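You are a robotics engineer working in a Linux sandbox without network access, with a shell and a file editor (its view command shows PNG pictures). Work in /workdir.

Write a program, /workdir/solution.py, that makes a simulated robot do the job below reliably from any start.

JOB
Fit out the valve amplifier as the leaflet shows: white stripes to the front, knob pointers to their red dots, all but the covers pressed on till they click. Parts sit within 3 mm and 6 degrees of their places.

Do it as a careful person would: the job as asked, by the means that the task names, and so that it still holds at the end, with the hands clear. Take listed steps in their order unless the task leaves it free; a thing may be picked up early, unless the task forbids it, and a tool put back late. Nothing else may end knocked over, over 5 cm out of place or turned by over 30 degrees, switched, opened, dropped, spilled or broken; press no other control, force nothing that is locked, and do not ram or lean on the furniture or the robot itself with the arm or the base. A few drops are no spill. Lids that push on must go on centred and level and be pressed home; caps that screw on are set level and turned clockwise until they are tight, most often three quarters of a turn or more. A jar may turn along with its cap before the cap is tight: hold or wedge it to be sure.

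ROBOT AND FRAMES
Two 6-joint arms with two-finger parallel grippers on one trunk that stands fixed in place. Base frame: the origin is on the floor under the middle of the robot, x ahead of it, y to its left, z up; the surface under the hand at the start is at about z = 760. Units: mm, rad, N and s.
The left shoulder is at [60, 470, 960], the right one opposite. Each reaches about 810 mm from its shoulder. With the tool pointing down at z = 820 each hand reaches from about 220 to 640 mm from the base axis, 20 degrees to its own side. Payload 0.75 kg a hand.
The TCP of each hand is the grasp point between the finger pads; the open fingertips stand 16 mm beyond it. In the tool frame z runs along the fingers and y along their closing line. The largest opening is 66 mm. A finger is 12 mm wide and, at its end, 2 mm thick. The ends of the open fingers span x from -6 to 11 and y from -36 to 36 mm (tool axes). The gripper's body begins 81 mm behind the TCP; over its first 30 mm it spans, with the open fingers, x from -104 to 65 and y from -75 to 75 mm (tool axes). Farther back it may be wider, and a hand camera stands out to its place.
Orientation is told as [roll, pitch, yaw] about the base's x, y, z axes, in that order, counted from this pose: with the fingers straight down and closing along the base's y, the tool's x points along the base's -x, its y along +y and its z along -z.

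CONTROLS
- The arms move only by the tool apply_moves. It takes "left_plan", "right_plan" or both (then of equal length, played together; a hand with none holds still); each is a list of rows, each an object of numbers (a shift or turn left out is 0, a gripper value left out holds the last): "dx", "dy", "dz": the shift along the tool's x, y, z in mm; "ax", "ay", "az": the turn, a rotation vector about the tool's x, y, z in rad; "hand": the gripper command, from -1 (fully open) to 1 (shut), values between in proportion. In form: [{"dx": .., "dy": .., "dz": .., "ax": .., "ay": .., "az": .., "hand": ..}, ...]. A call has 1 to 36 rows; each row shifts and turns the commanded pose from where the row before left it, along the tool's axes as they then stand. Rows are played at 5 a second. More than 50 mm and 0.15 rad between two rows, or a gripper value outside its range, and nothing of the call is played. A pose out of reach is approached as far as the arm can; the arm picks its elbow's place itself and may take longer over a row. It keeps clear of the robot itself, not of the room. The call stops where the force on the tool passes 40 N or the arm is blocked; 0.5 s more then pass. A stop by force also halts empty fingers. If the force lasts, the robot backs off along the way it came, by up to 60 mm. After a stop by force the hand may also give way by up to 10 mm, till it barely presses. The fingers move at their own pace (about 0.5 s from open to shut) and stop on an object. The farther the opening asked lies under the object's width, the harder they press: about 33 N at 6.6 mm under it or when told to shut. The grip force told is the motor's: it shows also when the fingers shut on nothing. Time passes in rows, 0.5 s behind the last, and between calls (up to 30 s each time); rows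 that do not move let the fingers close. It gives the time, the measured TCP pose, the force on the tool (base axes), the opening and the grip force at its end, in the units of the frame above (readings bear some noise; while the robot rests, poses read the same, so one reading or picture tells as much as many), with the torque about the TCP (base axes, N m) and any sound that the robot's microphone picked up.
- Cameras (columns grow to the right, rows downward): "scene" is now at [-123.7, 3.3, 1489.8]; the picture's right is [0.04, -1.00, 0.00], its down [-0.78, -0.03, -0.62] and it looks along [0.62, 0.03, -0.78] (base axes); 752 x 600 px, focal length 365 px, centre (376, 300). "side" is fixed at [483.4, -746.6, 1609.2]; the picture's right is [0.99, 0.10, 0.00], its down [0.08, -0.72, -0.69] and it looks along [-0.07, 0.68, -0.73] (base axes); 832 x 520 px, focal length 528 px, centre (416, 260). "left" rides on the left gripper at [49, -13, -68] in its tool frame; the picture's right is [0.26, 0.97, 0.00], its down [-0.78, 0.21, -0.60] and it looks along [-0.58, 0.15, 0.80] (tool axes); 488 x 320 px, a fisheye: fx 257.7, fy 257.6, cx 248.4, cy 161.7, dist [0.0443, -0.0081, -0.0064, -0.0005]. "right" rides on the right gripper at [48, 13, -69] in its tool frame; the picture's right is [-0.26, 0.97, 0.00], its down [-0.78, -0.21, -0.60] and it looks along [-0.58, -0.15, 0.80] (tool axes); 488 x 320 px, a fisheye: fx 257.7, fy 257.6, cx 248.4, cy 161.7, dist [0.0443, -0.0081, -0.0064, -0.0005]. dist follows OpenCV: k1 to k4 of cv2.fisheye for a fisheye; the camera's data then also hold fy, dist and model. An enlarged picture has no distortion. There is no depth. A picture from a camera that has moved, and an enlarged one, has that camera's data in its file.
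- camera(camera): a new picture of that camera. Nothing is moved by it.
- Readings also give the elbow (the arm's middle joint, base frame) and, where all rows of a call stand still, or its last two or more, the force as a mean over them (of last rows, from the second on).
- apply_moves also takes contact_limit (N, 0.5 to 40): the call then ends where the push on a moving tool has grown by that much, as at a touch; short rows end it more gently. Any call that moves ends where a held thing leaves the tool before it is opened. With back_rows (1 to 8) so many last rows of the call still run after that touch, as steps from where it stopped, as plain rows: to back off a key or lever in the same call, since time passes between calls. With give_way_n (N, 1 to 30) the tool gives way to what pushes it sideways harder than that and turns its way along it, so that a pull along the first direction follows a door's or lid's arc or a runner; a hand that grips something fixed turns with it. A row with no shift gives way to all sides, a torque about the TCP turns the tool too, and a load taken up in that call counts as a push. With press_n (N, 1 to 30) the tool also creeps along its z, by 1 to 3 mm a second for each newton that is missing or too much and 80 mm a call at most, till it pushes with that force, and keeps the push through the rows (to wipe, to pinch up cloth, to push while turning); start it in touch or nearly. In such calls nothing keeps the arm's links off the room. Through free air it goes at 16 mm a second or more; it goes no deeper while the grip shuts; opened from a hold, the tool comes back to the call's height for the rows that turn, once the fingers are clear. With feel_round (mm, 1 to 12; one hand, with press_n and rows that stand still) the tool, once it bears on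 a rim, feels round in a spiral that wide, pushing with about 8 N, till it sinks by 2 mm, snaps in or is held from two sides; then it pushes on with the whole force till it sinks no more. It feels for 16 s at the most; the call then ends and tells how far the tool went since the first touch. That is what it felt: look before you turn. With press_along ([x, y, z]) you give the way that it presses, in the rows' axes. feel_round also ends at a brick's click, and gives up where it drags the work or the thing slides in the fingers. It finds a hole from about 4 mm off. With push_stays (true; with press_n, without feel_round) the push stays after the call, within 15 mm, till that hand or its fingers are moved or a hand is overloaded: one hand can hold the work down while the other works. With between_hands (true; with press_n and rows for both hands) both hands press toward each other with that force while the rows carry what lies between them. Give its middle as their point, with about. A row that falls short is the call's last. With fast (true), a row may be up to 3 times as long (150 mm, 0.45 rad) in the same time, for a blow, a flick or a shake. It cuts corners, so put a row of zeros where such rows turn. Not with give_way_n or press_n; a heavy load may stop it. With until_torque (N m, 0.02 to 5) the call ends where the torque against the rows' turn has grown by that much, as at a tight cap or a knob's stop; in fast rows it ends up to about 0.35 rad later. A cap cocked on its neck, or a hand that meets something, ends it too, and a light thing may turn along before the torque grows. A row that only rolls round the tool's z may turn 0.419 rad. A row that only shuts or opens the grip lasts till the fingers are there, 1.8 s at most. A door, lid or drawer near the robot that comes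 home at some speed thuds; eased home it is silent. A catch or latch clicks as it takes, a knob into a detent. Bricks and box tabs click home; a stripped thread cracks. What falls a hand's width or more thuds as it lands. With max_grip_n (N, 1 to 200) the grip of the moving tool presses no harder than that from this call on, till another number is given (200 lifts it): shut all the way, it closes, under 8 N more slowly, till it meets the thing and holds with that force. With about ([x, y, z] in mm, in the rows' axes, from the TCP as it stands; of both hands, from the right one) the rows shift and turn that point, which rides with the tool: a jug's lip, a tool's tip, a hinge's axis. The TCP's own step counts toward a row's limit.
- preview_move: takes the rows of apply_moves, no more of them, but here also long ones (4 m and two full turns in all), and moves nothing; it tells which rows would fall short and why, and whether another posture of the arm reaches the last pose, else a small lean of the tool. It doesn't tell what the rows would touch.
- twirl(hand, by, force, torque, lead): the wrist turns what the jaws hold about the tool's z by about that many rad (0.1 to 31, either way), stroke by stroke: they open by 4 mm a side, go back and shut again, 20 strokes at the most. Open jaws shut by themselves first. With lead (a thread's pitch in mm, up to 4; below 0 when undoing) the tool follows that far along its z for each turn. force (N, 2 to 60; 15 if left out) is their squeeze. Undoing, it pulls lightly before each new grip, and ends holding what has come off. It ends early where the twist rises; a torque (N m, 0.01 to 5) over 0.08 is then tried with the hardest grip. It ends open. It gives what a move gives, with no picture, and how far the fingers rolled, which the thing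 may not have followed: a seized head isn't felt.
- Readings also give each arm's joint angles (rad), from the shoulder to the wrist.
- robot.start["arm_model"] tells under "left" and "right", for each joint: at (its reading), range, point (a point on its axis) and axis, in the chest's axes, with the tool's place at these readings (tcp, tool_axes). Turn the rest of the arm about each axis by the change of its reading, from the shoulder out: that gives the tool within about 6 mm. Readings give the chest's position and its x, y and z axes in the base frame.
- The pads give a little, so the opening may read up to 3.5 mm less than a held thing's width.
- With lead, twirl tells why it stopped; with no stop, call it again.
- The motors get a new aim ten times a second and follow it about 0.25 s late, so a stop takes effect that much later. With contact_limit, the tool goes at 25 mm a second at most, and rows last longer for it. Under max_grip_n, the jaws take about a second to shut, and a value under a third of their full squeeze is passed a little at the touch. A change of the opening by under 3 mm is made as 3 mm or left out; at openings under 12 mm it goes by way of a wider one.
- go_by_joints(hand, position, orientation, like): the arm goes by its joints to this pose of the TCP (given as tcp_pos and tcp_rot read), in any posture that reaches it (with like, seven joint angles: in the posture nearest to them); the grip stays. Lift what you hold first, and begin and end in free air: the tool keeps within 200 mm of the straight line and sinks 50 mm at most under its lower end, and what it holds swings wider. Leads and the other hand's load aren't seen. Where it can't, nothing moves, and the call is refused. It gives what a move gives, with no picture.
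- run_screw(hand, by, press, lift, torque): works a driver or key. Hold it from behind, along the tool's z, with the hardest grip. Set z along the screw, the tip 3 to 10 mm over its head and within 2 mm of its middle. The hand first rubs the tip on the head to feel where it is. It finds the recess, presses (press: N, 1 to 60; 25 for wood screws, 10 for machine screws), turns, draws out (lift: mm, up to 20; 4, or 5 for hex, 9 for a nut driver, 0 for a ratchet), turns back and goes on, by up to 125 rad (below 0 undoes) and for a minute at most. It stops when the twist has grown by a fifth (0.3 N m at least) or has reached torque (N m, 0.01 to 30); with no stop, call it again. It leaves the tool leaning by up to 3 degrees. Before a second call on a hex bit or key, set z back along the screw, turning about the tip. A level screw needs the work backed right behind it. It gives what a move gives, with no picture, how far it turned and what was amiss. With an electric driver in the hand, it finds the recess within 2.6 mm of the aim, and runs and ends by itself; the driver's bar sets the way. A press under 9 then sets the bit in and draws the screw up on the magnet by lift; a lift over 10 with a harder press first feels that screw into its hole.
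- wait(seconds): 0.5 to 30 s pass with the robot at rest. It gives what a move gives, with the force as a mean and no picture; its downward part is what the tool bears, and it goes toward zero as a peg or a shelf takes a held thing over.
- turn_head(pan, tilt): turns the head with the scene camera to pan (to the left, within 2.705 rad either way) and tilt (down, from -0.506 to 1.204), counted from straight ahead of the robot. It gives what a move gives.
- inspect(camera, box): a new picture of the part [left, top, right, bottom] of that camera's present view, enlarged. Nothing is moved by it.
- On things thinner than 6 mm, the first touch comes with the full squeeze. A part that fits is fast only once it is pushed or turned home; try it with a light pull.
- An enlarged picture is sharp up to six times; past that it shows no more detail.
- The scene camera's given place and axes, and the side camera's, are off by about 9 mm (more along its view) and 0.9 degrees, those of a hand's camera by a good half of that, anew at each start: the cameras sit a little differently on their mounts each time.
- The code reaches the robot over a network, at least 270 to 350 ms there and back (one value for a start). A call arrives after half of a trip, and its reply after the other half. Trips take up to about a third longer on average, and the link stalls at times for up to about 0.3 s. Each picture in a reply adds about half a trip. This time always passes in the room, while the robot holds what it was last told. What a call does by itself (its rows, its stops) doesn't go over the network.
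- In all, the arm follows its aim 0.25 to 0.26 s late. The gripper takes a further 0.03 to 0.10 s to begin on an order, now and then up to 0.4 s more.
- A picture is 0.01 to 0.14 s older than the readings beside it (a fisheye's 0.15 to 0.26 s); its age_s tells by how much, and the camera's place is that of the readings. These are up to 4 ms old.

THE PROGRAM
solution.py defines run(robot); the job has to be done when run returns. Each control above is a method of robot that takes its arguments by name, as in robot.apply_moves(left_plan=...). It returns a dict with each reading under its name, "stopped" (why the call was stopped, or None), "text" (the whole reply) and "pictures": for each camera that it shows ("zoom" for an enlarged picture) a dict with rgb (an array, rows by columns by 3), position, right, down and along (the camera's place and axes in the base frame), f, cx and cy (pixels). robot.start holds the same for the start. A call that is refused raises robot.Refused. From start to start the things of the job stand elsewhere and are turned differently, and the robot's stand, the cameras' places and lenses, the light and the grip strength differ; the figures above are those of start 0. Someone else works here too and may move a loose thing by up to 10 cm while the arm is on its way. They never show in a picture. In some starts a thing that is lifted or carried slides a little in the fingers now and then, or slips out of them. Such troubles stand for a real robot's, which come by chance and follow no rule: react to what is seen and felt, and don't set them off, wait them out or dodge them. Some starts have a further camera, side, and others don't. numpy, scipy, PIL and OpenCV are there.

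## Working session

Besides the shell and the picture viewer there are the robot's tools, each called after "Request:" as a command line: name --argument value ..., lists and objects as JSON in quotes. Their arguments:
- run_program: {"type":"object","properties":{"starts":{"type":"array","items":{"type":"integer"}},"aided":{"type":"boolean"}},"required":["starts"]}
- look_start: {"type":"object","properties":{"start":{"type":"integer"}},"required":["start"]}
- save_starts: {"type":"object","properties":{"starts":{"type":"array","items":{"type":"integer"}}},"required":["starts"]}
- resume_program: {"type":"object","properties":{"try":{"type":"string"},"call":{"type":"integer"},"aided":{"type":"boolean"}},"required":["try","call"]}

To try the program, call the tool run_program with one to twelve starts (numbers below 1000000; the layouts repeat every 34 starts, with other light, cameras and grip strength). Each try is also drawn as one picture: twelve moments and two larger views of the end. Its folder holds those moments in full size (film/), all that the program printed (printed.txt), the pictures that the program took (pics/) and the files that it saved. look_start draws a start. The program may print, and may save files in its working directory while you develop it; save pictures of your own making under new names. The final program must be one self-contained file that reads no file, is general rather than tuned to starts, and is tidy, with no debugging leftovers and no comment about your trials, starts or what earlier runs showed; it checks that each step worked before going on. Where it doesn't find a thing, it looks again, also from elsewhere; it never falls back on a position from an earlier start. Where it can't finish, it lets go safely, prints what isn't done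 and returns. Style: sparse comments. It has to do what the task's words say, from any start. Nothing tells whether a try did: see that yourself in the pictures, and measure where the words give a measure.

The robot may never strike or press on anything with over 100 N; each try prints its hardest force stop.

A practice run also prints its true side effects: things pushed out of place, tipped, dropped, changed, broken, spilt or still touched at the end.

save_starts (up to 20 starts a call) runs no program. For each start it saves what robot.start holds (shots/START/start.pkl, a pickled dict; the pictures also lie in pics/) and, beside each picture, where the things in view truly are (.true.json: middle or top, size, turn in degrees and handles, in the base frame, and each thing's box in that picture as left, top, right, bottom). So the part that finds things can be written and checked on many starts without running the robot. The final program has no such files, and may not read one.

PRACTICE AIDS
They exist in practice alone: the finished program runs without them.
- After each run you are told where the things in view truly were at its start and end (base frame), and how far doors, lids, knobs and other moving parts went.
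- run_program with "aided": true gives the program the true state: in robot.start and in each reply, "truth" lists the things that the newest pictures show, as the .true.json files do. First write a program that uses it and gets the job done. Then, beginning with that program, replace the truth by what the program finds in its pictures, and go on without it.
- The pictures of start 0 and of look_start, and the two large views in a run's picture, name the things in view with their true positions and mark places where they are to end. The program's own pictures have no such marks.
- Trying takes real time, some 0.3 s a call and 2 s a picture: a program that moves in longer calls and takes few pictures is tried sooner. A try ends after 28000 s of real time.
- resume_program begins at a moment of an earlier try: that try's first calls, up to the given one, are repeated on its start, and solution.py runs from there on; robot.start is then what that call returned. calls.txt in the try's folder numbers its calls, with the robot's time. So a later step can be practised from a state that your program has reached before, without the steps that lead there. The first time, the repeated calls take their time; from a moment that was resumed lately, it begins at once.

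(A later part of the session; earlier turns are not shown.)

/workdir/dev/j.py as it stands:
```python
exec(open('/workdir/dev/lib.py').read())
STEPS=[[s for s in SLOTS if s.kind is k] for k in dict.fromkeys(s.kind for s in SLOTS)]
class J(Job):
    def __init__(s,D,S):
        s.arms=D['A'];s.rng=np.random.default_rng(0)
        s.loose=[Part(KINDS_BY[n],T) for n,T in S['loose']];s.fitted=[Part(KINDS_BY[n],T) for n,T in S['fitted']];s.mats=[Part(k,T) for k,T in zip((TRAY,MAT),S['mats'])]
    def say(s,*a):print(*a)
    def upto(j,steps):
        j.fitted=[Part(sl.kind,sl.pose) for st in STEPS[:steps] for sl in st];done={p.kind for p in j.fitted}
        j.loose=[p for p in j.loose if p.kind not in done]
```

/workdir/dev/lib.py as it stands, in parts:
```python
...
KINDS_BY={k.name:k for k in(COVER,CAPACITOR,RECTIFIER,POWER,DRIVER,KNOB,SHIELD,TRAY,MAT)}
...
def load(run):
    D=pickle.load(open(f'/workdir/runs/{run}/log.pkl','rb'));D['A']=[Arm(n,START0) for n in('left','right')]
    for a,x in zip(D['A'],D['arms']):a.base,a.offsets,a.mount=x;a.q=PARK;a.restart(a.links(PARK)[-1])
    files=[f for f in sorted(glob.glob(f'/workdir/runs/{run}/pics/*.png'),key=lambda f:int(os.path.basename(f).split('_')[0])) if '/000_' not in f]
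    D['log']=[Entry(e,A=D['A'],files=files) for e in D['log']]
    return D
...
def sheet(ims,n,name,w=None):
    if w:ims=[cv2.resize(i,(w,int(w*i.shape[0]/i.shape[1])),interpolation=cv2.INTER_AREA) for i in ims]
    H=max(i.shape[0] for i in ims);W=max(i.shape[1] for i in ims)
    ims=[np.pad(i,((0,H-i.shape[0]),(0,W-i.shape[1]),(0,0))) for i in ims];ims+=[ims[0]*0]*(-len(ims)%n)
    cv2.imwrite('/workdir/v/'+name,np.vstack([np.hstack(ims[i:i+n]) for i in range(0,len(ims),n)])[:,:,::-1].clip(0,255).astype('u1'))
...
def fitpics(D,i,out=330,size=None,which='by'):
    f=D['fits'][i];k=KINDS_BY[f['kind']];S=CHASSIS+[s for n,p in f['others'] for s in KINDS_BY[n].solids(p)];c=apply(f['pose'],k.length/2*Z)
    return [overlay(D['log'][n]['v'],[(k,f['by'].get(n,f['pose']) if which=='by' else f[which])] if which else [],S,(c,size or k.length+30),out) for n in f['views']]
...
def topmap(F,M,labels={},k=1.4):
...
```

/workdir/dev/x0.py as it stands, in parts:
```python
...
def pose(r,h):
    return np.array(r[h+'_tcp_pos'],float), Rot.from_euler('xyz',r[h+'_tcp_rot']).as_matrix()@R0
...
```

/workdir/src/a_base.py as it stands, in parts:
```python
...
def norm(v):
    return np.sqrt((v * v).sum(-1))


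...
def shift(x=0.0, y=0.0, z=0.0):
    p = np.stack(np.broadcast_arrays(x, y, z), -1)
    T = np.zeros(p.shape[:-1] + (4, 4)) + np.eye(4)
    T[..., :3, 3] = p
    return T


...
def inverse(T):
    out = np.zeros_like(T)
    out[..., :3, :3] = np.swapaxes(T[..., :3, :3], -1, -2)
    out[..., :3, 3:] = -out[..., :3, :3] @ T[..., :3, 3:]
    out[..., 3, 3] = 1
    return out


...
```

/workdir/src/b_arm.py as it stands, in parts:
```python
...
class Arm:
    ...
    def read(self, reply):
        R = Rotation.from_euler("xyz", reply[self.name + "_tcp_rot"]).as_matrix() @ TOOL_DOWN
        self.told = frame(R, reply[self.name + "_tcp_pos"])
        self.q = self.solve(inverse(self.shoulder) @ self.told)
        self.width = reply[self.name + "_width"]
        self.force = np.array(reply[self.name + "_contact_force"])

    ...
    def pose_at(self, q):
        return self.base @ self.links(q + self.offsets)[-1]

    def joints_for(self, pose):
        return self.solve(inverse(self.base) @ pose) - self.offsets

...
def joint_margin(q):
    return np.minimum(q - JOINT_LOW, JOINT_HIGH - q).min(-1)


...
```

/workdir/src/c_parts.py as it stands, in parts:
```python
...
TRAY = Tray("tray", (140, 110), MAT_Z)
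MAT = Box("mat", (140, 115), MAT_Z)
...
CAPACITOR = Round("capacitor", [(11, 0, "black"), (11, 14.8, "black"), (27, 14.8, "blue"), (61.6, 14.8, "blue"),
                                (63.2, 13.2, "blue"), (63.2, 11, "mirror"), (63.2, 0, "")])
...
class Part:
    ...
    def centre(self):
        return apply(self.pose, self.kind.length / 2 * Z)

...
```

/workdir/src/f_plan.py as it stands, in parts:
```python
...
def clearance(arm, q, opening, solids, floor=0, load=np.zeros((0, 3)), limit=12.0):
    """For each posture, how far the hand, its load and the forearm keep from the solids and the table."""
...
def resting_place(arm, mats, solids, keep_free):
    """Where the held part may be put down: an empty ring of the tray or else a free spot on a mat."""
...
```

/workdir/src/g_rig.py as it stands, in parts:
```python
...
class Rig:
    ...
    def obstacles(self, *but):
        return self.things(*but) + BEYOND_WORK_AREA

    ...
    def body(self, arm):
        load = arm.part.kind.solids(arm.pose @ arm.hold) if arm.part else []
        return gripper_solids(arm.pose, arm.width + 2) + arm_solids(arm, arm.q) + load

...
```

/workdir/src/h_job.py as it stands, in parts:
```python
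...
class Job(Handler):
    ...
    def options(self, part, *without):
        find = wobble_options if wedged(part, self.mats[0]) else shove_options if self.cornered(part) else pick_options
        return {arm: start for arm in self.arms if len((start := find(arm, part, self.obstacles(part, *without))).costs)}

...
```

```bash
cd /workdir
for r in runs/02[5-9]* runs/03[015]*; do n=${r##*start}; echo "$((n%34)) ${r##*/} $(grep -c CHECK $r/notes.txt) $(grep -c 'GAVE UP' $r/notes.txt) $(grep -c FINAL $r/notes.txt)"; done | sort -n | awk '$3>10||$4>0' | tr '\n' ';'
cat > dev/t_a.py <<'E'
exec(open('/workdir/dev/j.py').read())
D=load('035_start136')
print([ (s['arm'],round(s['t']),s['q'].round(2)) for s in D['servo'][-6:]])
j=J(D,D['surveys'][-1]);L,R=j.arms
f=D['fits'][-1];j.loose=[Part(KINDS_BY[n],T) for n,T in f['others'] if n not in('tray','mat')];j.fitted=[]
L.q=[s for s in D['servo'] if s['arm']=='left'][-1]['q'];R.q=[s for s in D['servo'] if s['arm']=='right'][-1]['q']
L.width=42;R.width=28;R.part=Part(CAPACITOR,f['pose']);R.hold=inverse(R.pose)@f['pose']
print(L.pose,R.pose,sep='\n')
S=[*j.obstacles(),*j.body(R)]
path=L.joints_for(shift(z=np.arange(0,281,20))@L.pose);print(path,joint_margin(path),clearance(L,path,44,S,limit=17))
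E
python3 dev/t_a.py
```

```text
0 031_start136 17 1 0;0 035_start136 2 1 0;1 029_start1 16 0 0;2 025_start2 16 0 0;3 029_start3 16 0 0;4 029_start4 16 0 0;4 035_start344 20 0 14;5 025_start5 14 0 0;5 031_start141 19 0 14;6 025_start6 16 0 0;7 029_start7 15 1 0;7 030_start7 17 0 16;8 025_start8 17 0 0;9 029_start9 24 0 0;10 029_start10 19 0 0;11 030_start113 16 0 16;12 030_start114 5 1 0;12 031_start114 20 0 14;13 025_start13 16 0 0;14 029_start14 16 1 0;14 030_start14 14 1 0;14 031_start14 18 1 0;14 035_start14 3 1 0;15 030_start117 64 1 15;15 031_start117 19 0 14;15 035_start355 3 1 0;16 030_start118 16 0 16;17 030_start119 18 0 16;18 030_start120 16 0 16;19 029_start19 16 1 0;19 030_start19 16 0 16;20 031_start156 19 0 14;21 031_start157 19 0 14;21 035_start361 21 0 14;22 031_start158 19 0 14;23 029_start23 17 0 0;24 031_start160 21 0 14;25 029_start25 12 1 0;25 030_start25 18 0 16;26 031_start162 19 0 14;27 035_start367 20 0 14;28 035_start368 0 1 0;29 035_start369 3 1 0;30 035_start370 19 0 14;33 035_start373 20 0 14;[('right', 581, array([ 0.87,  0.28,  1.35,  0.13,  1.56, -0.78])), ('right', 585, array([ 0.87,  0.29,  1.42,  0.12,  1.47, -0.77])), ('right', 592, array([ 0.88,  0.31,  1.49,  0.12,  1.38, -0.77])), ('right', 594, array([ 0.88,  0.31,  1.49,  0.13,  1.38, -0.78])), ('left', 603, array([ 1.59,  0.83,  1.23, -1.52,  1.28,  1.49])), ('right', 629, array([-0.1 , -0.45,  1.89, -0.  ,  1.55,  0.  ]))]
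[[  -0.08    0.27    0.96 -127.24]
 [   0.52    0.83   -0.19 -170.74]
 [  -0.85    0.48   -0.21  183.21]
 [   0.      0.      0.      1.  ]]
[[  -0.98    0.12    0.17  -71.67]
 [   0.11    0.99   -0.06 -575.67]
 [  -0.18   -0.04   -0.98  339.27]
 [   0.      0.      0.      1.  ]]
[[ 1.59  0.83  1.23 -1.52  1.28  1.49]
 [ 1.59  0.79  1.22 -1.51  1.28  1.44]
 [ 1.59  0.76  1.2  -1.5   1.29  1.4 ]
 [ 1.59  0.74  1.18 -1.49  1.29  1.35]
 [ 1.59  0.71  1.16 -1.48  1.3   1.3 ]
 [ 1.59  0.69  1.13 -1.46  1.31  1.24]
 [ 1.59  0.67  1.09 -1.45  1.32  1.19]
 [ 1.59  0.66  1.04 -1.44  1.33  1.13]
 [ 1.6   0.65  0.99 -1.42  1.34  1.07]
 [ 1.6   0.65  0.93 -1.41  1.35  1.01]
 [ 1.6   0.66  0.85 -1.4   1.37  0.94]
 [ 1.6   0.67  0.76 -1.39  1.38  0.86]
 [ 1.6   0.7   0.65 -1.37  1.41  0.77]
 [ 1.6   0.75  0.47 -1.36  1.44  0.66]
 [ 1.6   0.74  0.43 -1.36  1.45  0.61]] [ 0.34  0.38  0.41  0.43  0.46  0.48  0.5   0.51  0.51  0.45  0.37  0.28  0.17 -0.01 -0.05] [17. 17. 17. 17. 17. 17. 17. 17. 17. 17. 17. 17. 17. 17. 17.]
```

```bash
cd /workdir && cat > dev/t_a.py <<'E'
exec(open('/workdir/dev/j.py').read())
rows=[]
for run in ('035_start344','035_start361','035_start367','035_start370','035_start373','035_start14','035_start355'):
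    D=load(run);last={}
    for s in D['servo']:
        a=D['A'][s['arm']=='right']
        if s['load'] and s['arm'] in last and s['n']>9:
            P=a.pose_at(np.linspace(last[s['arm']],s['goal'],s['n']))[:,:3,3]
            rows.append(P)
        last[s['arm']]=s['q']
    print(run,D['A'][0].base[:3,3],sum(len(r) for r in rows))
P=np.concatenate(rows)
print(np.percentile(P[:,0],[0,1,5,25,50,75]),np.percentile(P[:,2],[5,25,50,75,95,100]))
E
python3 dev/t_a.py; ls runs/035_start14/film; sed -n 1,175p src/d_vision.py
```

```text
035_start344 [-372.34  448.07  200.87] 694
035_start361 [-424.6   493.87  201.42] 1216
035_start367 [-369.51  347.78  200.59] 1711
035_start370 [-323.26  545.02  200.01] 2136
035_start373 [-378.32  340.52  199.55] 2693
035_start14 [-429.44  344.9   198.9 ] 2868
035_start355 [-419.96  496.33  201.28] 3066
[-164.68 -133.21  -99.57  -50.02  -10.16   30.51] [ 54.81  86.2  123.06 169.48 267.78 321.32]
00_0s.png
01_68s.png
02_157s.png
03_342s.png
04_659s.png
05_917s.png
06_1393s.png
07_1903s.png
08_2466s.png
09_2880s.png
10_3370s.png
11_3738s.png
# ---------------------------------------------------------------- measuring a part

Fit = namedtuple("Fit", "pose share count by_view")
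RAY_STEPS = 1.5 * 1.2 ** np.arange(34)


def in_sight(view, points, solids):
    """Which points the camera sees past these solids and the robot."""
    eye = view.pose[:3, 3]
    steps = RAY_STEPS[RAY_STEPS < norm(eye - points).min(initial=999) - 25]
    rays = points[:, None] + unit(eye - points)[:, None] * steps[:, None]
    free = distance_to(solids + view.robot, rays, 8.0) > 0.3 + 0.012 * steps
    return free.all(1) & view.inside(view.project(points), 3)


def edge_peaks(view, uv, normals, scale, reach):
    """The places (mm) and strengths of the best few edges across each point."""
    steps = np.arange(-reach, reach + 1e-6, np.clip(0.6 / np.median(scale), reach / 45, reach / 3))
    tensor = lookup(view.edges, uv[:, None] + (normals * scale[:, None])[:, None] * steps[:, None])
    nx, ny = normals.T[..., None]
    size = np.sqrt(tensor[..., 2]) + 1e-6
    response = (tensor[..., 0] * (nx * nx - ny * ny) + tensor[..., 1] * 2 * nx * ny) / size
    a, b, c = response[:, :-2], response[:, 1:-1], response[:, 2:]
    agreement = np.clip(b / size[:, 1:-1], 0, 1)
    strength = (b > a) * (b >= c) * agreement ** 3 * b * b / (b * b + 0.03 ** 2)
    place = steps[1:-1] + (steps[1] - steps[0]) * np.clip((a - c) / 2 / np.minimum(a - 2 * b + c, -1e-9), -1, 1)
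    best = np.argsort(-strength, 1)[:, :4]
    return np.take_along_axis(place, best, 1), np.take_along_axis(strength, best, 1)


def edge_evidence(kind, pose, view, solids, axes, reach):
    points, ways = kind.outline(apply(inverse(pose), view.pose[:3, 3]))
    points, ways = apply(pose, points), ways @ pose[:3, :3].T
    seen = in_sight(view, points, solids)
    if seen.sum() < 8:
        return None
    points, ways = points[seen], ways[seen]
    across = unit(np.cross(ways, view.pose[:3, 3] - points))
    uv = view.project(points)
    normals = unit(view.project(points + 0.1 * ways) - uv)[:, ::-1] * [1, -1]
    scale = ((view.project(points + 0.1 * across) - uv) * normals).sum(1) * 10
    place, strength = edge_peaks(view, uv, normals * np.sign(scale)[:, None], abs(scale), reach)
    R = axes[:3, :3]
    effect = np.c_[across @ R, np.cross(points - axes[:3, 3], across) @ R / 100]
    return effect, across @ view.pose[:3, :2], place, strength, np.hypot(0.35, 0.6 / scale)


def fit_edges(kind, pose, views, solids, axes, spread):
    """Moves a part until its outline meets the edges in the views.

    spread tells how far it is expected to be off, along and about the given axes.
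    The result holds the pose, the share of the outline that was found, how many of its
    points were in sight, and the pose as each view has it.
    """
    rng = np.random.default_rng(0)
    spread = np.r_[spread, np.repeat([view.slack for view in views], 2)]
    start, x = inverse(axes) @ pose, np.zeros(len(spread))
    wide = 2 * spread[:3].max() + 3
    for reach, tries in ((wide, 48), (min(wide, 5), 12), (2.5, 1)):
        found = [(i, e) for i, view in enumerate(views) if (e := edge_evidence(kind, pose, view, solids, axes, reach))]
        if not found:
            return Fit(pose, 0.0, 0, {})
        effect = np.concatenate([np.c_[e[0], np.kron(np.eye(len(views))[i], e[1])] for i, e in found])
        place, strength, noise = (np.concatenate([e[k] for _, e in found]) for k in (2, 3, 4))
        place = (place + (effect[:, :6] @ x[:6])[:, None]).astype(np.float32)
        guesses = x + rng.normal(size=(tries, len(x))) * spread * np.linspace(0, 1.3 * reach / wide, tries)[:, None]
        for blur in (0.22 * reach, 0.15 * reach, 0.1 * reach, 0.06 * reach, 0.03 * reach, 0, 0):
            variance = (noise ** 2 + blur ** 2).astype(np.float32)[:, None]
            pull = strength * np.exp(-(place - (guesses @ effect.T).astype(np.float32)[..., None]) ** 2 / 2 / variance)
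            weight = 0.25 * pull / variance
            normal = (effect.T * weight.sum(2)[:, None]) @ effect + np.diag(spread ** -2.0)
            guesses = np.linalg.solve(normal, ((weight * place).sum(2) @ effect)[..., None])[..., 0]
        support = pull.max(2).sum(1)
        best = np.argmax(support - 2 * ((guesses / spread) ** 2).sum(1))
        x = guesses[best]
        pose = axes @ nudge(x) @ start
    by_view = {views[i]: shift(*views[i].pose[:3, :2] @ x[6 + 2 * i:8 + 2 * i]) @ pose for i, _ in found}
    return Fit(pose, support[best] / len(noise), len(noise), by_view)


def mark_contrast(kind, fit, solids):
    """For each degree about the part's axis: how much it looks like the stripe or pointer, and how well it shows."""
    angles = np.radians(np.arange(360))
    out, sideways = circle(angles), circle(angles + PI / 2)
    if kind is KNOB:
        line, normals, width, sign = out[:, None] * np.arange(6, 12.0)[:, None] + 16.8 * Z, 0 * out + Z, 2.0, -1
    else:
        line, normals, width, sign = out[:, None] * 15.1 + np.arange(14, 25, 2)[:, None] * Z, out, 3.0, 1
    across = width * np.array([-0.85, -0.3, 0, 0.3, 0.85])
    strip = line[:, :, None] + sideways[:, None, None] * across[:, None]
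    total, weights = np.zeros(360), np.zeros(360)
    for view, pose in fit.by_view.items():
        eye = apply(inverse(pose), view.pose[:3, 3])
        to_eye = unit(eye - line[:, 3])
        seen = in_sight(view, apply(pose, line[::3].reshape(-1, 3)), solids).reshape(120, -1).repeat(3, 0)
        seen &= ((to_eye * normals).sum(1) > 0.12)[:, None]
        light = np.log(view.sample(view.rgb, apply(pose, strip))[..., 1:].mean(-1).clip(0) + 20) * sign
        contrast = (light[..., 1:4].mean(-1) - light[..., [0, 4]].max(-1)).clip(-0.1, 1)
        pixels = width * view.focal[0] / norm(eye) * norm(np.cross(sideways, to_eye))
        weight = (seen.sum(1) >= 4) * (abs((sideways * to_eye).sum(1)) < 0.85) * np.clip(pixels - 1.5, 0, 8) ** 2
        total += weight * (contrast * seen).sum(1) / np.maximum(seen.sum(1), 1)
        weights += weight
    return total / (weights + 0.5), weights


def end_for_end(kind, pose):
    return pose @ shift(z=kind.length) @ turn(0, PI)


def shield_end(view, face, solids):
    """From 1 where this end of a shield shows its vent hole, to -1 where it shows its thin rim."""
    out = circle(np.arange(24) * PI / 12)
    radii = np.array([[4.5, 5, 5.5], [8.5, 9, 9.5], [12.5, 13, 13.5], [17.5, 17.7, 17.9]])
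    seen = in_sight(view, apply(face, 9 * out), solids)
    if seen.sum() <= 16:
        return 0
    light = np.log(view.sample(view.rgb, apply(face, out[seen, None, None] * radii[..., None])) + 20.0).mean(2)
    steps = np.diff(light @ [[1 / 3, -3], [1 / 3, 0], [1 / 3, 3]], axis=1)
    vent, rim = norm(np.median(steps[:, ::2] - steps[:, 1:2], 0)) * [1, 0.5]
    return (vent - rim) / (vent + rim + 0.1)


def cover_end(view, face, solids):
    """1 where this end of a cover is plain, -1 where it shows a light rim round a darker inside."""
    side = np.array([[u, v, 0] for v in range(-18, 19, 6) for u in (20, 21, 22, 24.7, 25.3, 25.9)])
    points = apply(face @ turn(2, np.arange(4) * PI / 2), side).reshape(-1, 6, 3)
    seen = in_sight(view, points[:, 2], solids)
    if seen.sum() < 14:
        return 0
    light = np.log(view.sample(view.rgb, points[seen])[..., 0] + 20.0)
    return np.sign(0.04 - np.percentile(light[:, 3:].max(1) - light[:, :3].max(1), 35))


def closed_end_evidence(kind, fit, solids):
    """Above zero if the closed end of a shield or cover is where the fit has it."""
    detail, judge = (7, shield_end) if kind is SHIELD else (2.5, cover_end)
    total = 0
    for view, pose in fit.by_view.items():
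        for sign, end in ((1, pose), (-1, end_for_end(kind, pose))):
            face = end @ shift(z=kind.length)
            eye = apply(inverse(face), view.pose[:3, 3])
            pixels = detail * view.focal[0] / norm(eye) * unit(eye)[2]
            if pixels > 2:
                total += sign * min(pixels - 2, 6) * judge(view, face, solids)
    return total


def adopt_fit(part, fit, solids):
    """Gives the part the fitted pose, with x toward its mark. Tells whether the mark was seen."""
    part.pose = fit.pose
    if part.kind in (COVER, SHIELD):
        part.closed_end = min(part.closed_end, 6) + closed_end_evidence(part.kind, fit, solids)
        if part.closed_end < 0:
            part.pose, part.closed_end = end_for_end(part.kind, fit.pose), -part.closed_end
        return True
    score, weights = mark_contrast(part.kind, fit, solids)
    peak = score.argmax()
    if score[peak] > {DRIVER: 0.2, RECTIFIER: 0.24, KNOB: 0.2}.get(part.kind, 0.3):
        near = np.arange(-7, 8)
        mass = (score[(peak + near) % 360] - score[peak] / 3).clip(0)
        part.pose = fit.pose @ turn(2, np.radians(peak + mass @ near / mass.sum()))
        part.keyed = True
        return True
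    if part.keyed and np.roll(weights, 25)[:51].min() > 8:
        part.forget_mark()
    if part.kind is KNOB and (weights > 8).all():
        part.pose = end_for_end(KNOB, fit.pose)
        part.forget_mark()
    elif not part.keyed:
        part.unseen = (part.unseen if (part.unseen & (weights < 4)).any() else True) & (weights < 4)
        hiding = ndimage.gaussian_filter1d(part.unseen * 1.0, 30, mode="wrap").argmax()
        part.pose, part.unseen = fit.pose @ turn(2, np.radians(hiding)), np.roll(part.unseen, -hiding)
    return False
```

View /workdir/runs/035_start369/film.png

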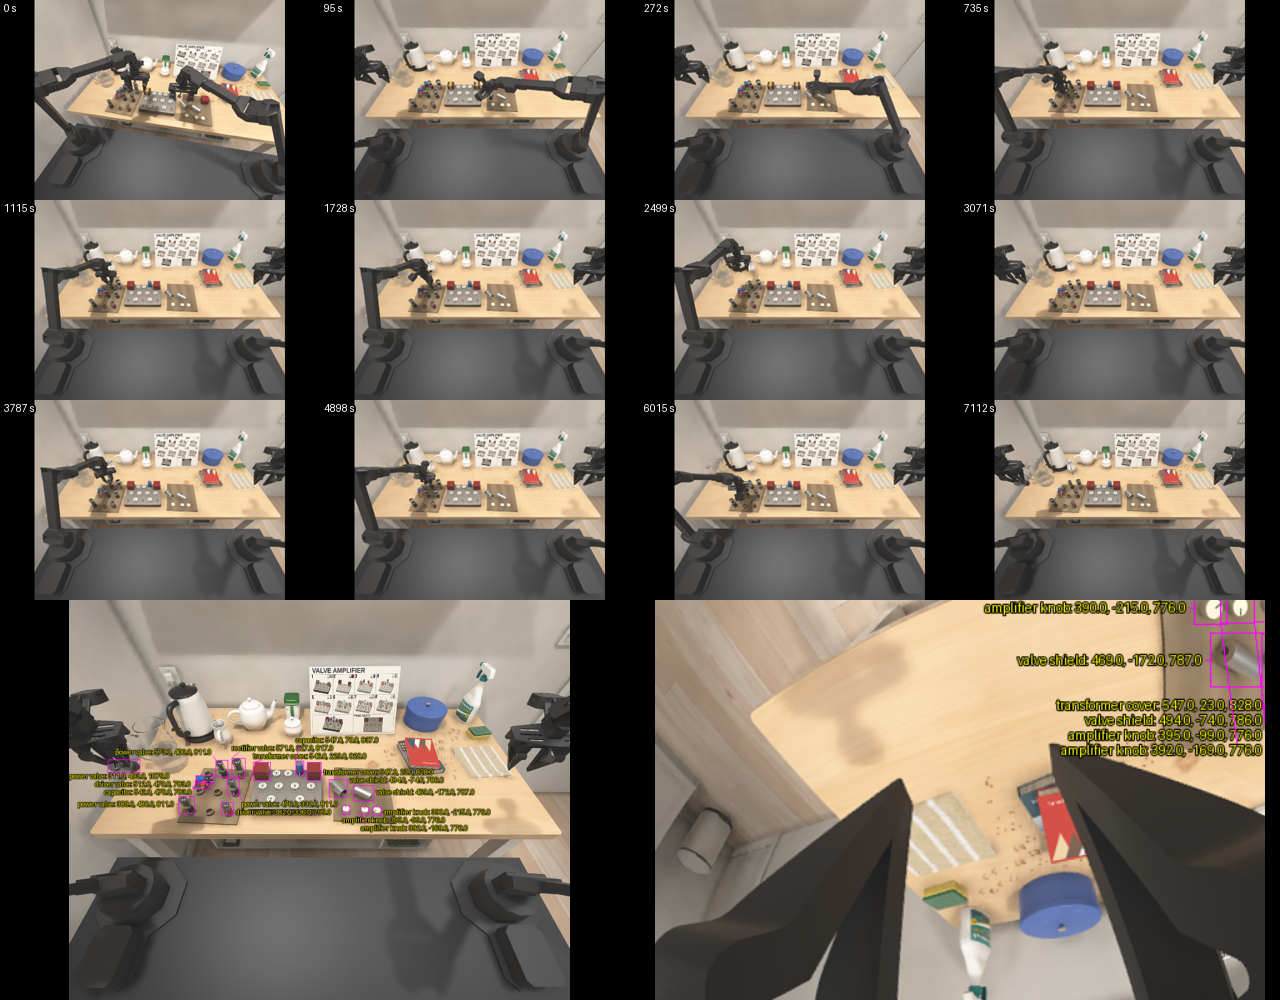

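```bash
cd /workdir && cat > dev/t_c.py <<'E'
exec(open('/workdir/dev/j.py').read())
D=load('035_start369')
def state(D,i):
    j=J(D,D['surveys'][0]);f=D['fits'][i]
    P=[Part(KINDS_BY[n],T) for n,T in f['others']]+[Part(KINDS_BY[f['kind']],f['pose'])]
    j.mats=[p for p in P if p.kind in(TRAY,MAT)];P=[p for p in P if p not in j.mats]
    j.fitted=[p for p in P if abs(p.centre[1])<135 and abs(p.centre[0])<100 and p.upright];j.loose=[p for p in P if p not in j.fitted];return j,P[-1]
if __name__=='__main__':
  I=[i for i,f in enumerate(D['fits']) if f['kind']=='capacitor' and len(f['views'])>3];print(I[:6])
  j,part=state(D,I[1])
  for p in j.loose:
    if p.centre[1]>0:
        o=j.options(p);print(p.kind.name,p.centre,p.pose[:3,2],{a.name:(len(s.costs),s.costs.min().round(1)) for a,s in o.items()})
  near=[each for each in j.loose if each is not part and norm(each.centre - part.centre) < 110]
  for c in (1,2):
    for g in combinations(near,c):
        o=j.options(part,*g);print([(p.kind.name,p.centre.round()) for p in g],{a.name:(len(s.costs),s.costs.min().round(1)) for a,s in o.items()})
  sheet([topmap([p for p in j.loose if p.centre[1]>0],j.mats)]+fitpics(D,I[1],460,170,None)[:3],4,'a.png')
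E
python3 dev/t_c.py
```

```text
[10, 21, 27, 32, 36, 40]
power valve [ -7.74 207.45  53.5 ] [-0.  0.  1.] {'left': (355, np.float64(0.0))}
power valve [ -3.92 279.9   52.04] [-0.   -0.01  1.  ] {'left': (365, np.float64(0.0))}
driver valve [-102.3   212.11   40.5 ] [-0.01 -0.    1.  ] {'left': (373, np.float64(0.0))}
power valve [-95.39 356.38  52.16] [-0. -0.  1.] {'left': (701, np.float64(0.0))}
power valve [ 90.62 275.73  52.65] [ 0.   -0.01  1.  ] {'left': (274, np.float64(0.0))}
rectifier valve [ 87.25 203.4   58.52] [-0. -0.  1.] {'left': (297, np.float64(0.0))}
driver valve [ 28.52 343.84  22.86] [ 0.23  0.97 -0.06] {}
capacitor [ 63.2  345.76  23.97] [ 0.11  0.99 -0.  ] {}
[('power valve', array([ -4., 280.,  52.]))] {}
[('power valve', array([ 91., 276.,  53.]))] {}
[('driver valve', array([ 29., 344.,  23.]))] {'left': (26, np.float64(2.5))}
[('power valve', array([ -4., 280.,  52.])), ('power valve', array([ 91., 276.,  53.]))] {}
[('power valve', array([ -4., 280.,  52.])), ('driver valve', array([ 29., 344.,  23.]))] {'left': (31, np.float64(2.5))}
[('power valve', array([ 91., 276.,  53.])), ('driver valve', array([ 29., 344.,  23.]))] {'left': (26, np.float64(2.5))}
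```

View /workdir/v/a.png

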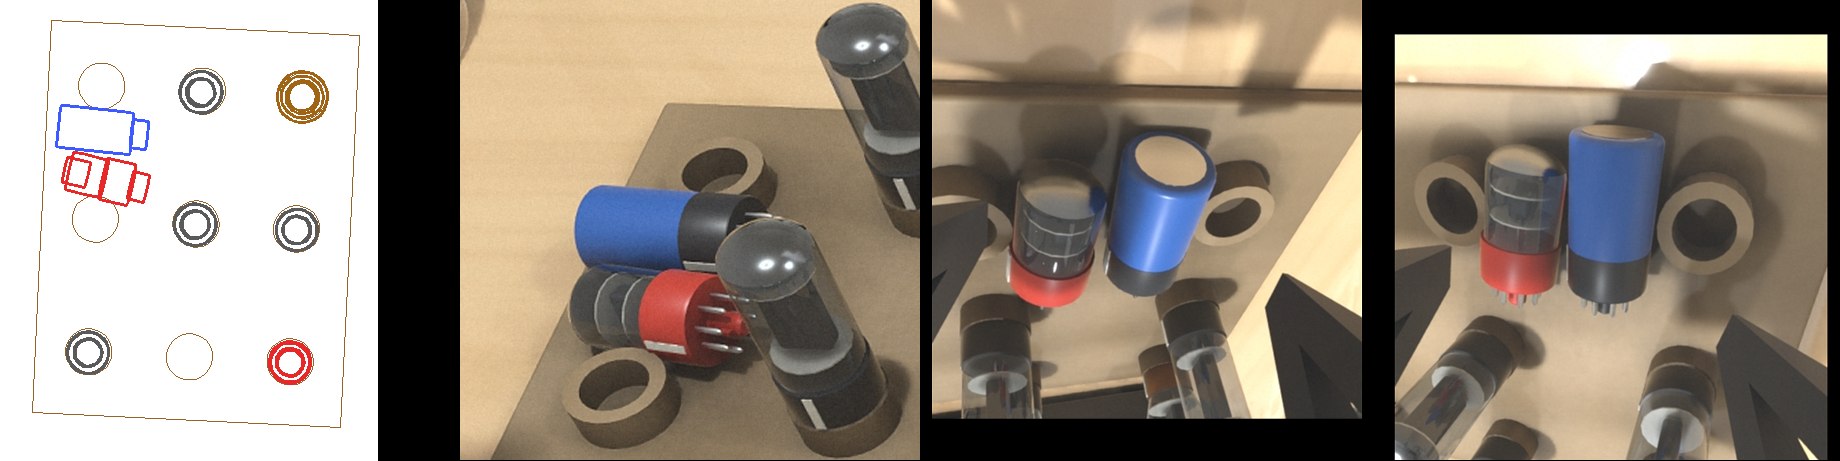

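```bash
cd /workdir && cat >> dev/j.py <<'E'
def state(D,i):
    j=J(D,D['surveys'][0]);f=D['fits'][i]
    P=[Part(KINDS_BY[n],T) for n,T in f['others']]+[Part(KINDS_BY[f['kind']],f['pose'])]
    j.mats=[p for p in P if p.kind in(TRAY,MAT)];P=[p for p in P if p not in j.mats]
    j.fitted=[p for p in P if abs(p.centre[1])<135 and abs(p.centre[0])<100 and p.upright];j.loose=[p for p in P if p not in j.fitted];return j,P[-1]
E
cat > dev/t_b.py <<'E'
exec(open('/workdir/dev/j.py').read())
D=load('035_start368');j,part=state(D,2);L,R=j.arms;j.loose.remove(part)
s=D['servo'][-2];a=D['A'][s['arm']=='right'];a.q=[x for x in D['servo'] if x['t']<302][-1]['q'];print([(x['arm'],round(x['t'])) for x in D['servo'][-4:]])
a.part=part;a.hold=inverse(a.pose)@part.pose;print(a.name,a.pose,a.hold)
print(resting_place(a,j.mats,j.obstacles(),()))
j2,p2=state(D,1);print({a.name:(len(s.costs),s.costs.min()) for a,s in j2.options(p2).items()})
sheet([topmap([p for p in j.loose if p.centre[1]>0],j.mats),topmap(j2.loose,j.mats[::-1])],2,'a.png')
E
python3 dev/t_b.py
```

```text
[('left', 287), ('left', 291), ('left', 301), ('left', 316)]
left [[  -0.12    0.99    0.01 -108.87]
 [   0.99    0.12   -0.1  -165.21]
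 [  -0.1    -0.     -0.99   58.82]
 [   0.      0.      0.      1.  ]] [[  0.    -0.01   1.   -38.9 ]
 [ -0.    -1.    -0.01   0.27]
 [  1.    -0.    -0.     4.78]
 [  0.     0.     0.     1.  ]]
None
{'left': (54, np.float64(0.008269697558789313)), 'right': (148, np.float64(0.008269697558789313))}
```

View /workdir/v/a.png

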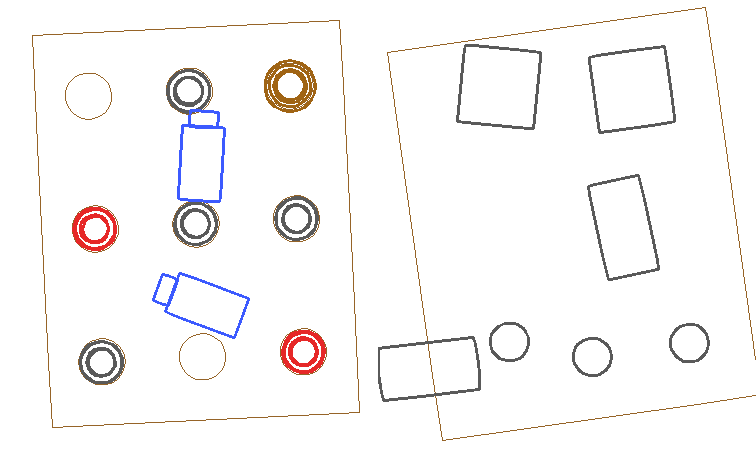

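```bash
cd /workdir && sed -n 1,150p src/a_base.py; cat dev/ed.py; python3 - <<'E'
import cv2,glob
for f in sorted(glob.glob('/workdir/runs/035_start355/pics/*.png'))[:8]:print(f,cv2.imread(f).shape)
E
```

```text
"""Fits out the valve amplifier.

Poses are 4x4 matrices in the amplifier's frame: the origin lies on the table under the
middle of the chassis, x points to its back, y to its left and z up. Units are mm and rad.
"""
import re
from collections import namedtuple
from contextlib import suppress
from copy import copy
from functools import cached_property, lru_cache, partial
from itertools import combinations

import cv2
import numpy as np
from scipy import ndimage
from scipy.optimize import least_squares
from scipy.spatial.transform import Rotation

PI = np.pi
X, Y, Z = np.eye(3)


# ---------------------------------------------------------------- geometry

def norm(v):
    return np.sqrt((v * v).sum(-1))


def unit(v):
    return v / (norm(v)[..., None] + 1e-12)


def wrap(angle):
    return (angle + PI) % (2 * PI) - PI


def shift(x=0.0, y=0.0, z=0.0):
    p = np.stack(np.broadcast_arrays(x, y, z), -1)
    T = np.zeros(p.shape[:-1] + (4, 4)) + np.eye(4)
    T[..., :3, 3] = p
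    return T


def turn(axis, angle):
    i, j = (axis + 1) % 3, (axis + 2) % 3
    T = np.zeros(np.shape(angle) + (4, 4)) + np.eye(4)
    T[..., i, i] = T[..., j, j] = np.cos(angle)
    T[..., j, i] = np.sin(angle)
    T[..., i, j] = -T[..., j, i]
    return T


def frame(R, p):
    T = shift(*p)
    T[:3, :3] = R
    return T


def inverse(T):
    out = np.zeros_like(T)
    out[..., :3, :3] = np.swapaxes(T[..., :3, :3], -1, -2)
    out[..., :3, 3:] = -out[..., :3, :3] @ T[..., :3, 3:]
    out[..., 3, 3] = 1
    return out


def apply(T, points):
    if T.ndim == 2:
        return np.asarray(points) @ T[:3, :3].T + T[:3, 3]
    return points @ np.swapaxes(T[..., :3, :3], -1, -2) + T[..., None, :3, 3]


def nudge(x):
    """A small motion, given as three shifts (mm) and three turns (hundredths of a rad)."""
    return frame(Rotation.from_rotvec(np.asarray(x[3:6]) / 100).as_matrix(), x[:3])


def nudge_of(T):
    return np.r_[T[:3, 3], Rotation.from_matrix(T[:3, :3]).as_rotvec() * 100]


def plane_grid(centre, half, step):
    nx, ny = (int(round(h / step)) for h in np.broadcast_to(half, 2))
    x, y = np.meshgrid(np.arange(-nx, nx + 1), np.arange(-ny, ny + 1), indexing="ij")
    return np.stack([x, y, 0 * x], -1) * step + centre


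def circle(angles):
    return np.stack([np.cos(angles), np.sin(angles), 0 * angles], -1)


# ---------------------------------------------------------------- cameras

class View:
    """One picture with the pose of its camera."""

    def __init__(self, picture):
        self.rgb = np.ascontiguousarray(picture["rgb"])
        self.green = np.float32(self.rgb[..., 1])
        u, _, v = np.linalg.svd(np.column_stack([picture[k] for k in ("right", "down", "along")]))
        self.told = frame(u @ v, picture["position"])
        self.pose = self.told
        self.focal = np.array([picture["f"], picture.get("fy", picture["f"])])
        self.centre = np.array([picture["cx"], picture["cy"]]) - 0.5
        self.dist = picture.get("dist")
        self.size = np.array(self.rgb.shape[1::-1])
        self.robot = []
        self.slack = 1.0

    @cached_property
    def edges(self):
        """The structure tensor of the picture: xx - yy, 2 xy and xx + yy."""
        smooth = cv2.GaussianBlur(np.log(np.float32(self.rgb) + 25), (0, 0), 0.7)
        dx, dy = (cv2.Sobel(smooth, -1, *order, scale=0.125) for order in ((1, 0), (0, 1)))
        xx, yy, xy = (dx * dx).sum(2), (dy * dy).sum(2), (dx * dy).sum(2)
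        return np.dstack([xx - yy, 2 * xy, xx + yy])

    def stretch(self, angle):
        return np.polyval([*self.dist[::-1], 1], np.minimum(angle, 1.4) ** 2)

    def pixel(self, local):
        if self.dist is None:
            return local[..., :2] / np.maximum(local[..., 2:], 1e-3) * self.focal + self.centre
        radius = norm(local[..., :2]) + 1e-9
        angle = np.arctan2(radius, local[..., 2])
        return local[..., :2] * (angle * self.stretch(angle) / radius)[..., None] * self.focal + self.centre

    def project(self, points):
        return self.pixel(apply(inverse(self.pose), points))

    def inside(self, uv, border=2):
        return ((uv > border) & (uv < self.size - 1 - border)).all(-1)

    def sample(self, image, points):
        return lookup(image, self.project(points), cv2.INTER_CUBIC)


def lookup(image, uv, method=cv2.INTER_LINEAR):
    flat = np.clip(uv, -9, 9999).astype(np.float32).reshape(-1, 2)
    block = np.pad(flat, ((0, -len(flat) % 256), (0, 0))).reshape(-1, 256, 2)
    values = cv2.remap(image, block, None, method)
    return values.reshape(-1, *image.shape[2:])[:len(flat)].reshape(uv.shape[:-1] + image.shape[2:])


# ---------------------------------------------------------------- the chassis

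DECK_Z = 45.0
SOCKET_Z = 58.0
MAT_Z = 8.0
SOCKETS = np.array([[x, y, SOCKET_Z] for x, ys in ((67, (47, 0, -47)), (0, (93, 31, -31, -93)),
def edit(p,*pairs):
    p=p if p.startswith('/') else '/workdir/src/'+p;s=open(p).read()
    for a,b in pairs:
        if isinstance(a,tuple):i=s.index(a[0]);j=s.index(a[1],i+1) if a[1] else len(s);s=s[:i]+b+s[j:]
        else:assert s.count(a)==1,(a,s.count(a));s=s.replace(a,b)
    open(p,'w').write(s)
/workdir/runs/035_start355/pics/000_left.png (320, 488, 3)
/workdir/runs/035_start355/pics/000_right.png (320, 488, 3)
/workdir/runs/035_start355/pics/000_scene.png (600, 752, 3)
/workdir/runs/035_start355/pics/000_side.png (520, 832, 3)
/workdir/runs/035_start355/pics/005_scene.png (600, 752, 3)
/workdir/runs/035_start355/pics/006_zoom.png (600, 752, 3)
/workdir/runs/035_start355/pics/007_zoom.png (600, 752, 3)
/workdir/runs/035_start355/pics/011_left.png (320, 488, 3)
```

```bash
cd /workdir && cat > dev/t_d.py <<'E'
exec(open('/workdir/dev/j.py').read())
D=load('035_start355')
S=D['surveys'];print([(len(s['views']),round(D['log'][s['views'][0]]['t'])) for s in S[:9]])
def g(v,s=1.2):return np.log(cv2.GaussianBlur(np.float32(v.rgb),(0,0),s)+20)
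ims=[]
for a,b in((0,1),(1,2)):
    A,B=(D['log'][S[i]['views'][2]]['v'] for i in (a,b))
    d=g(B)-g(A);print(np.median(d,(0,1)));d=norm(d-np.median(d,(0,1)));print(np.percentile(d,[50,90,99]))
    ims+=[B.rgb,np.dstack([d*800]*3)]
sheet(ims,2,'a.png')
E
python3 dev/t_d.py
```

```text
[(19, 98), (19, 628), (19, 739), (19, 860), (19, 979), (19, 1140), (19, 1249), (19, 1377), (19, 1493)]
[-0. -0. -0.]
[0.01 0.15 1.21]
[-0. -0. -0.]
[0.   0.01 0.02]
```

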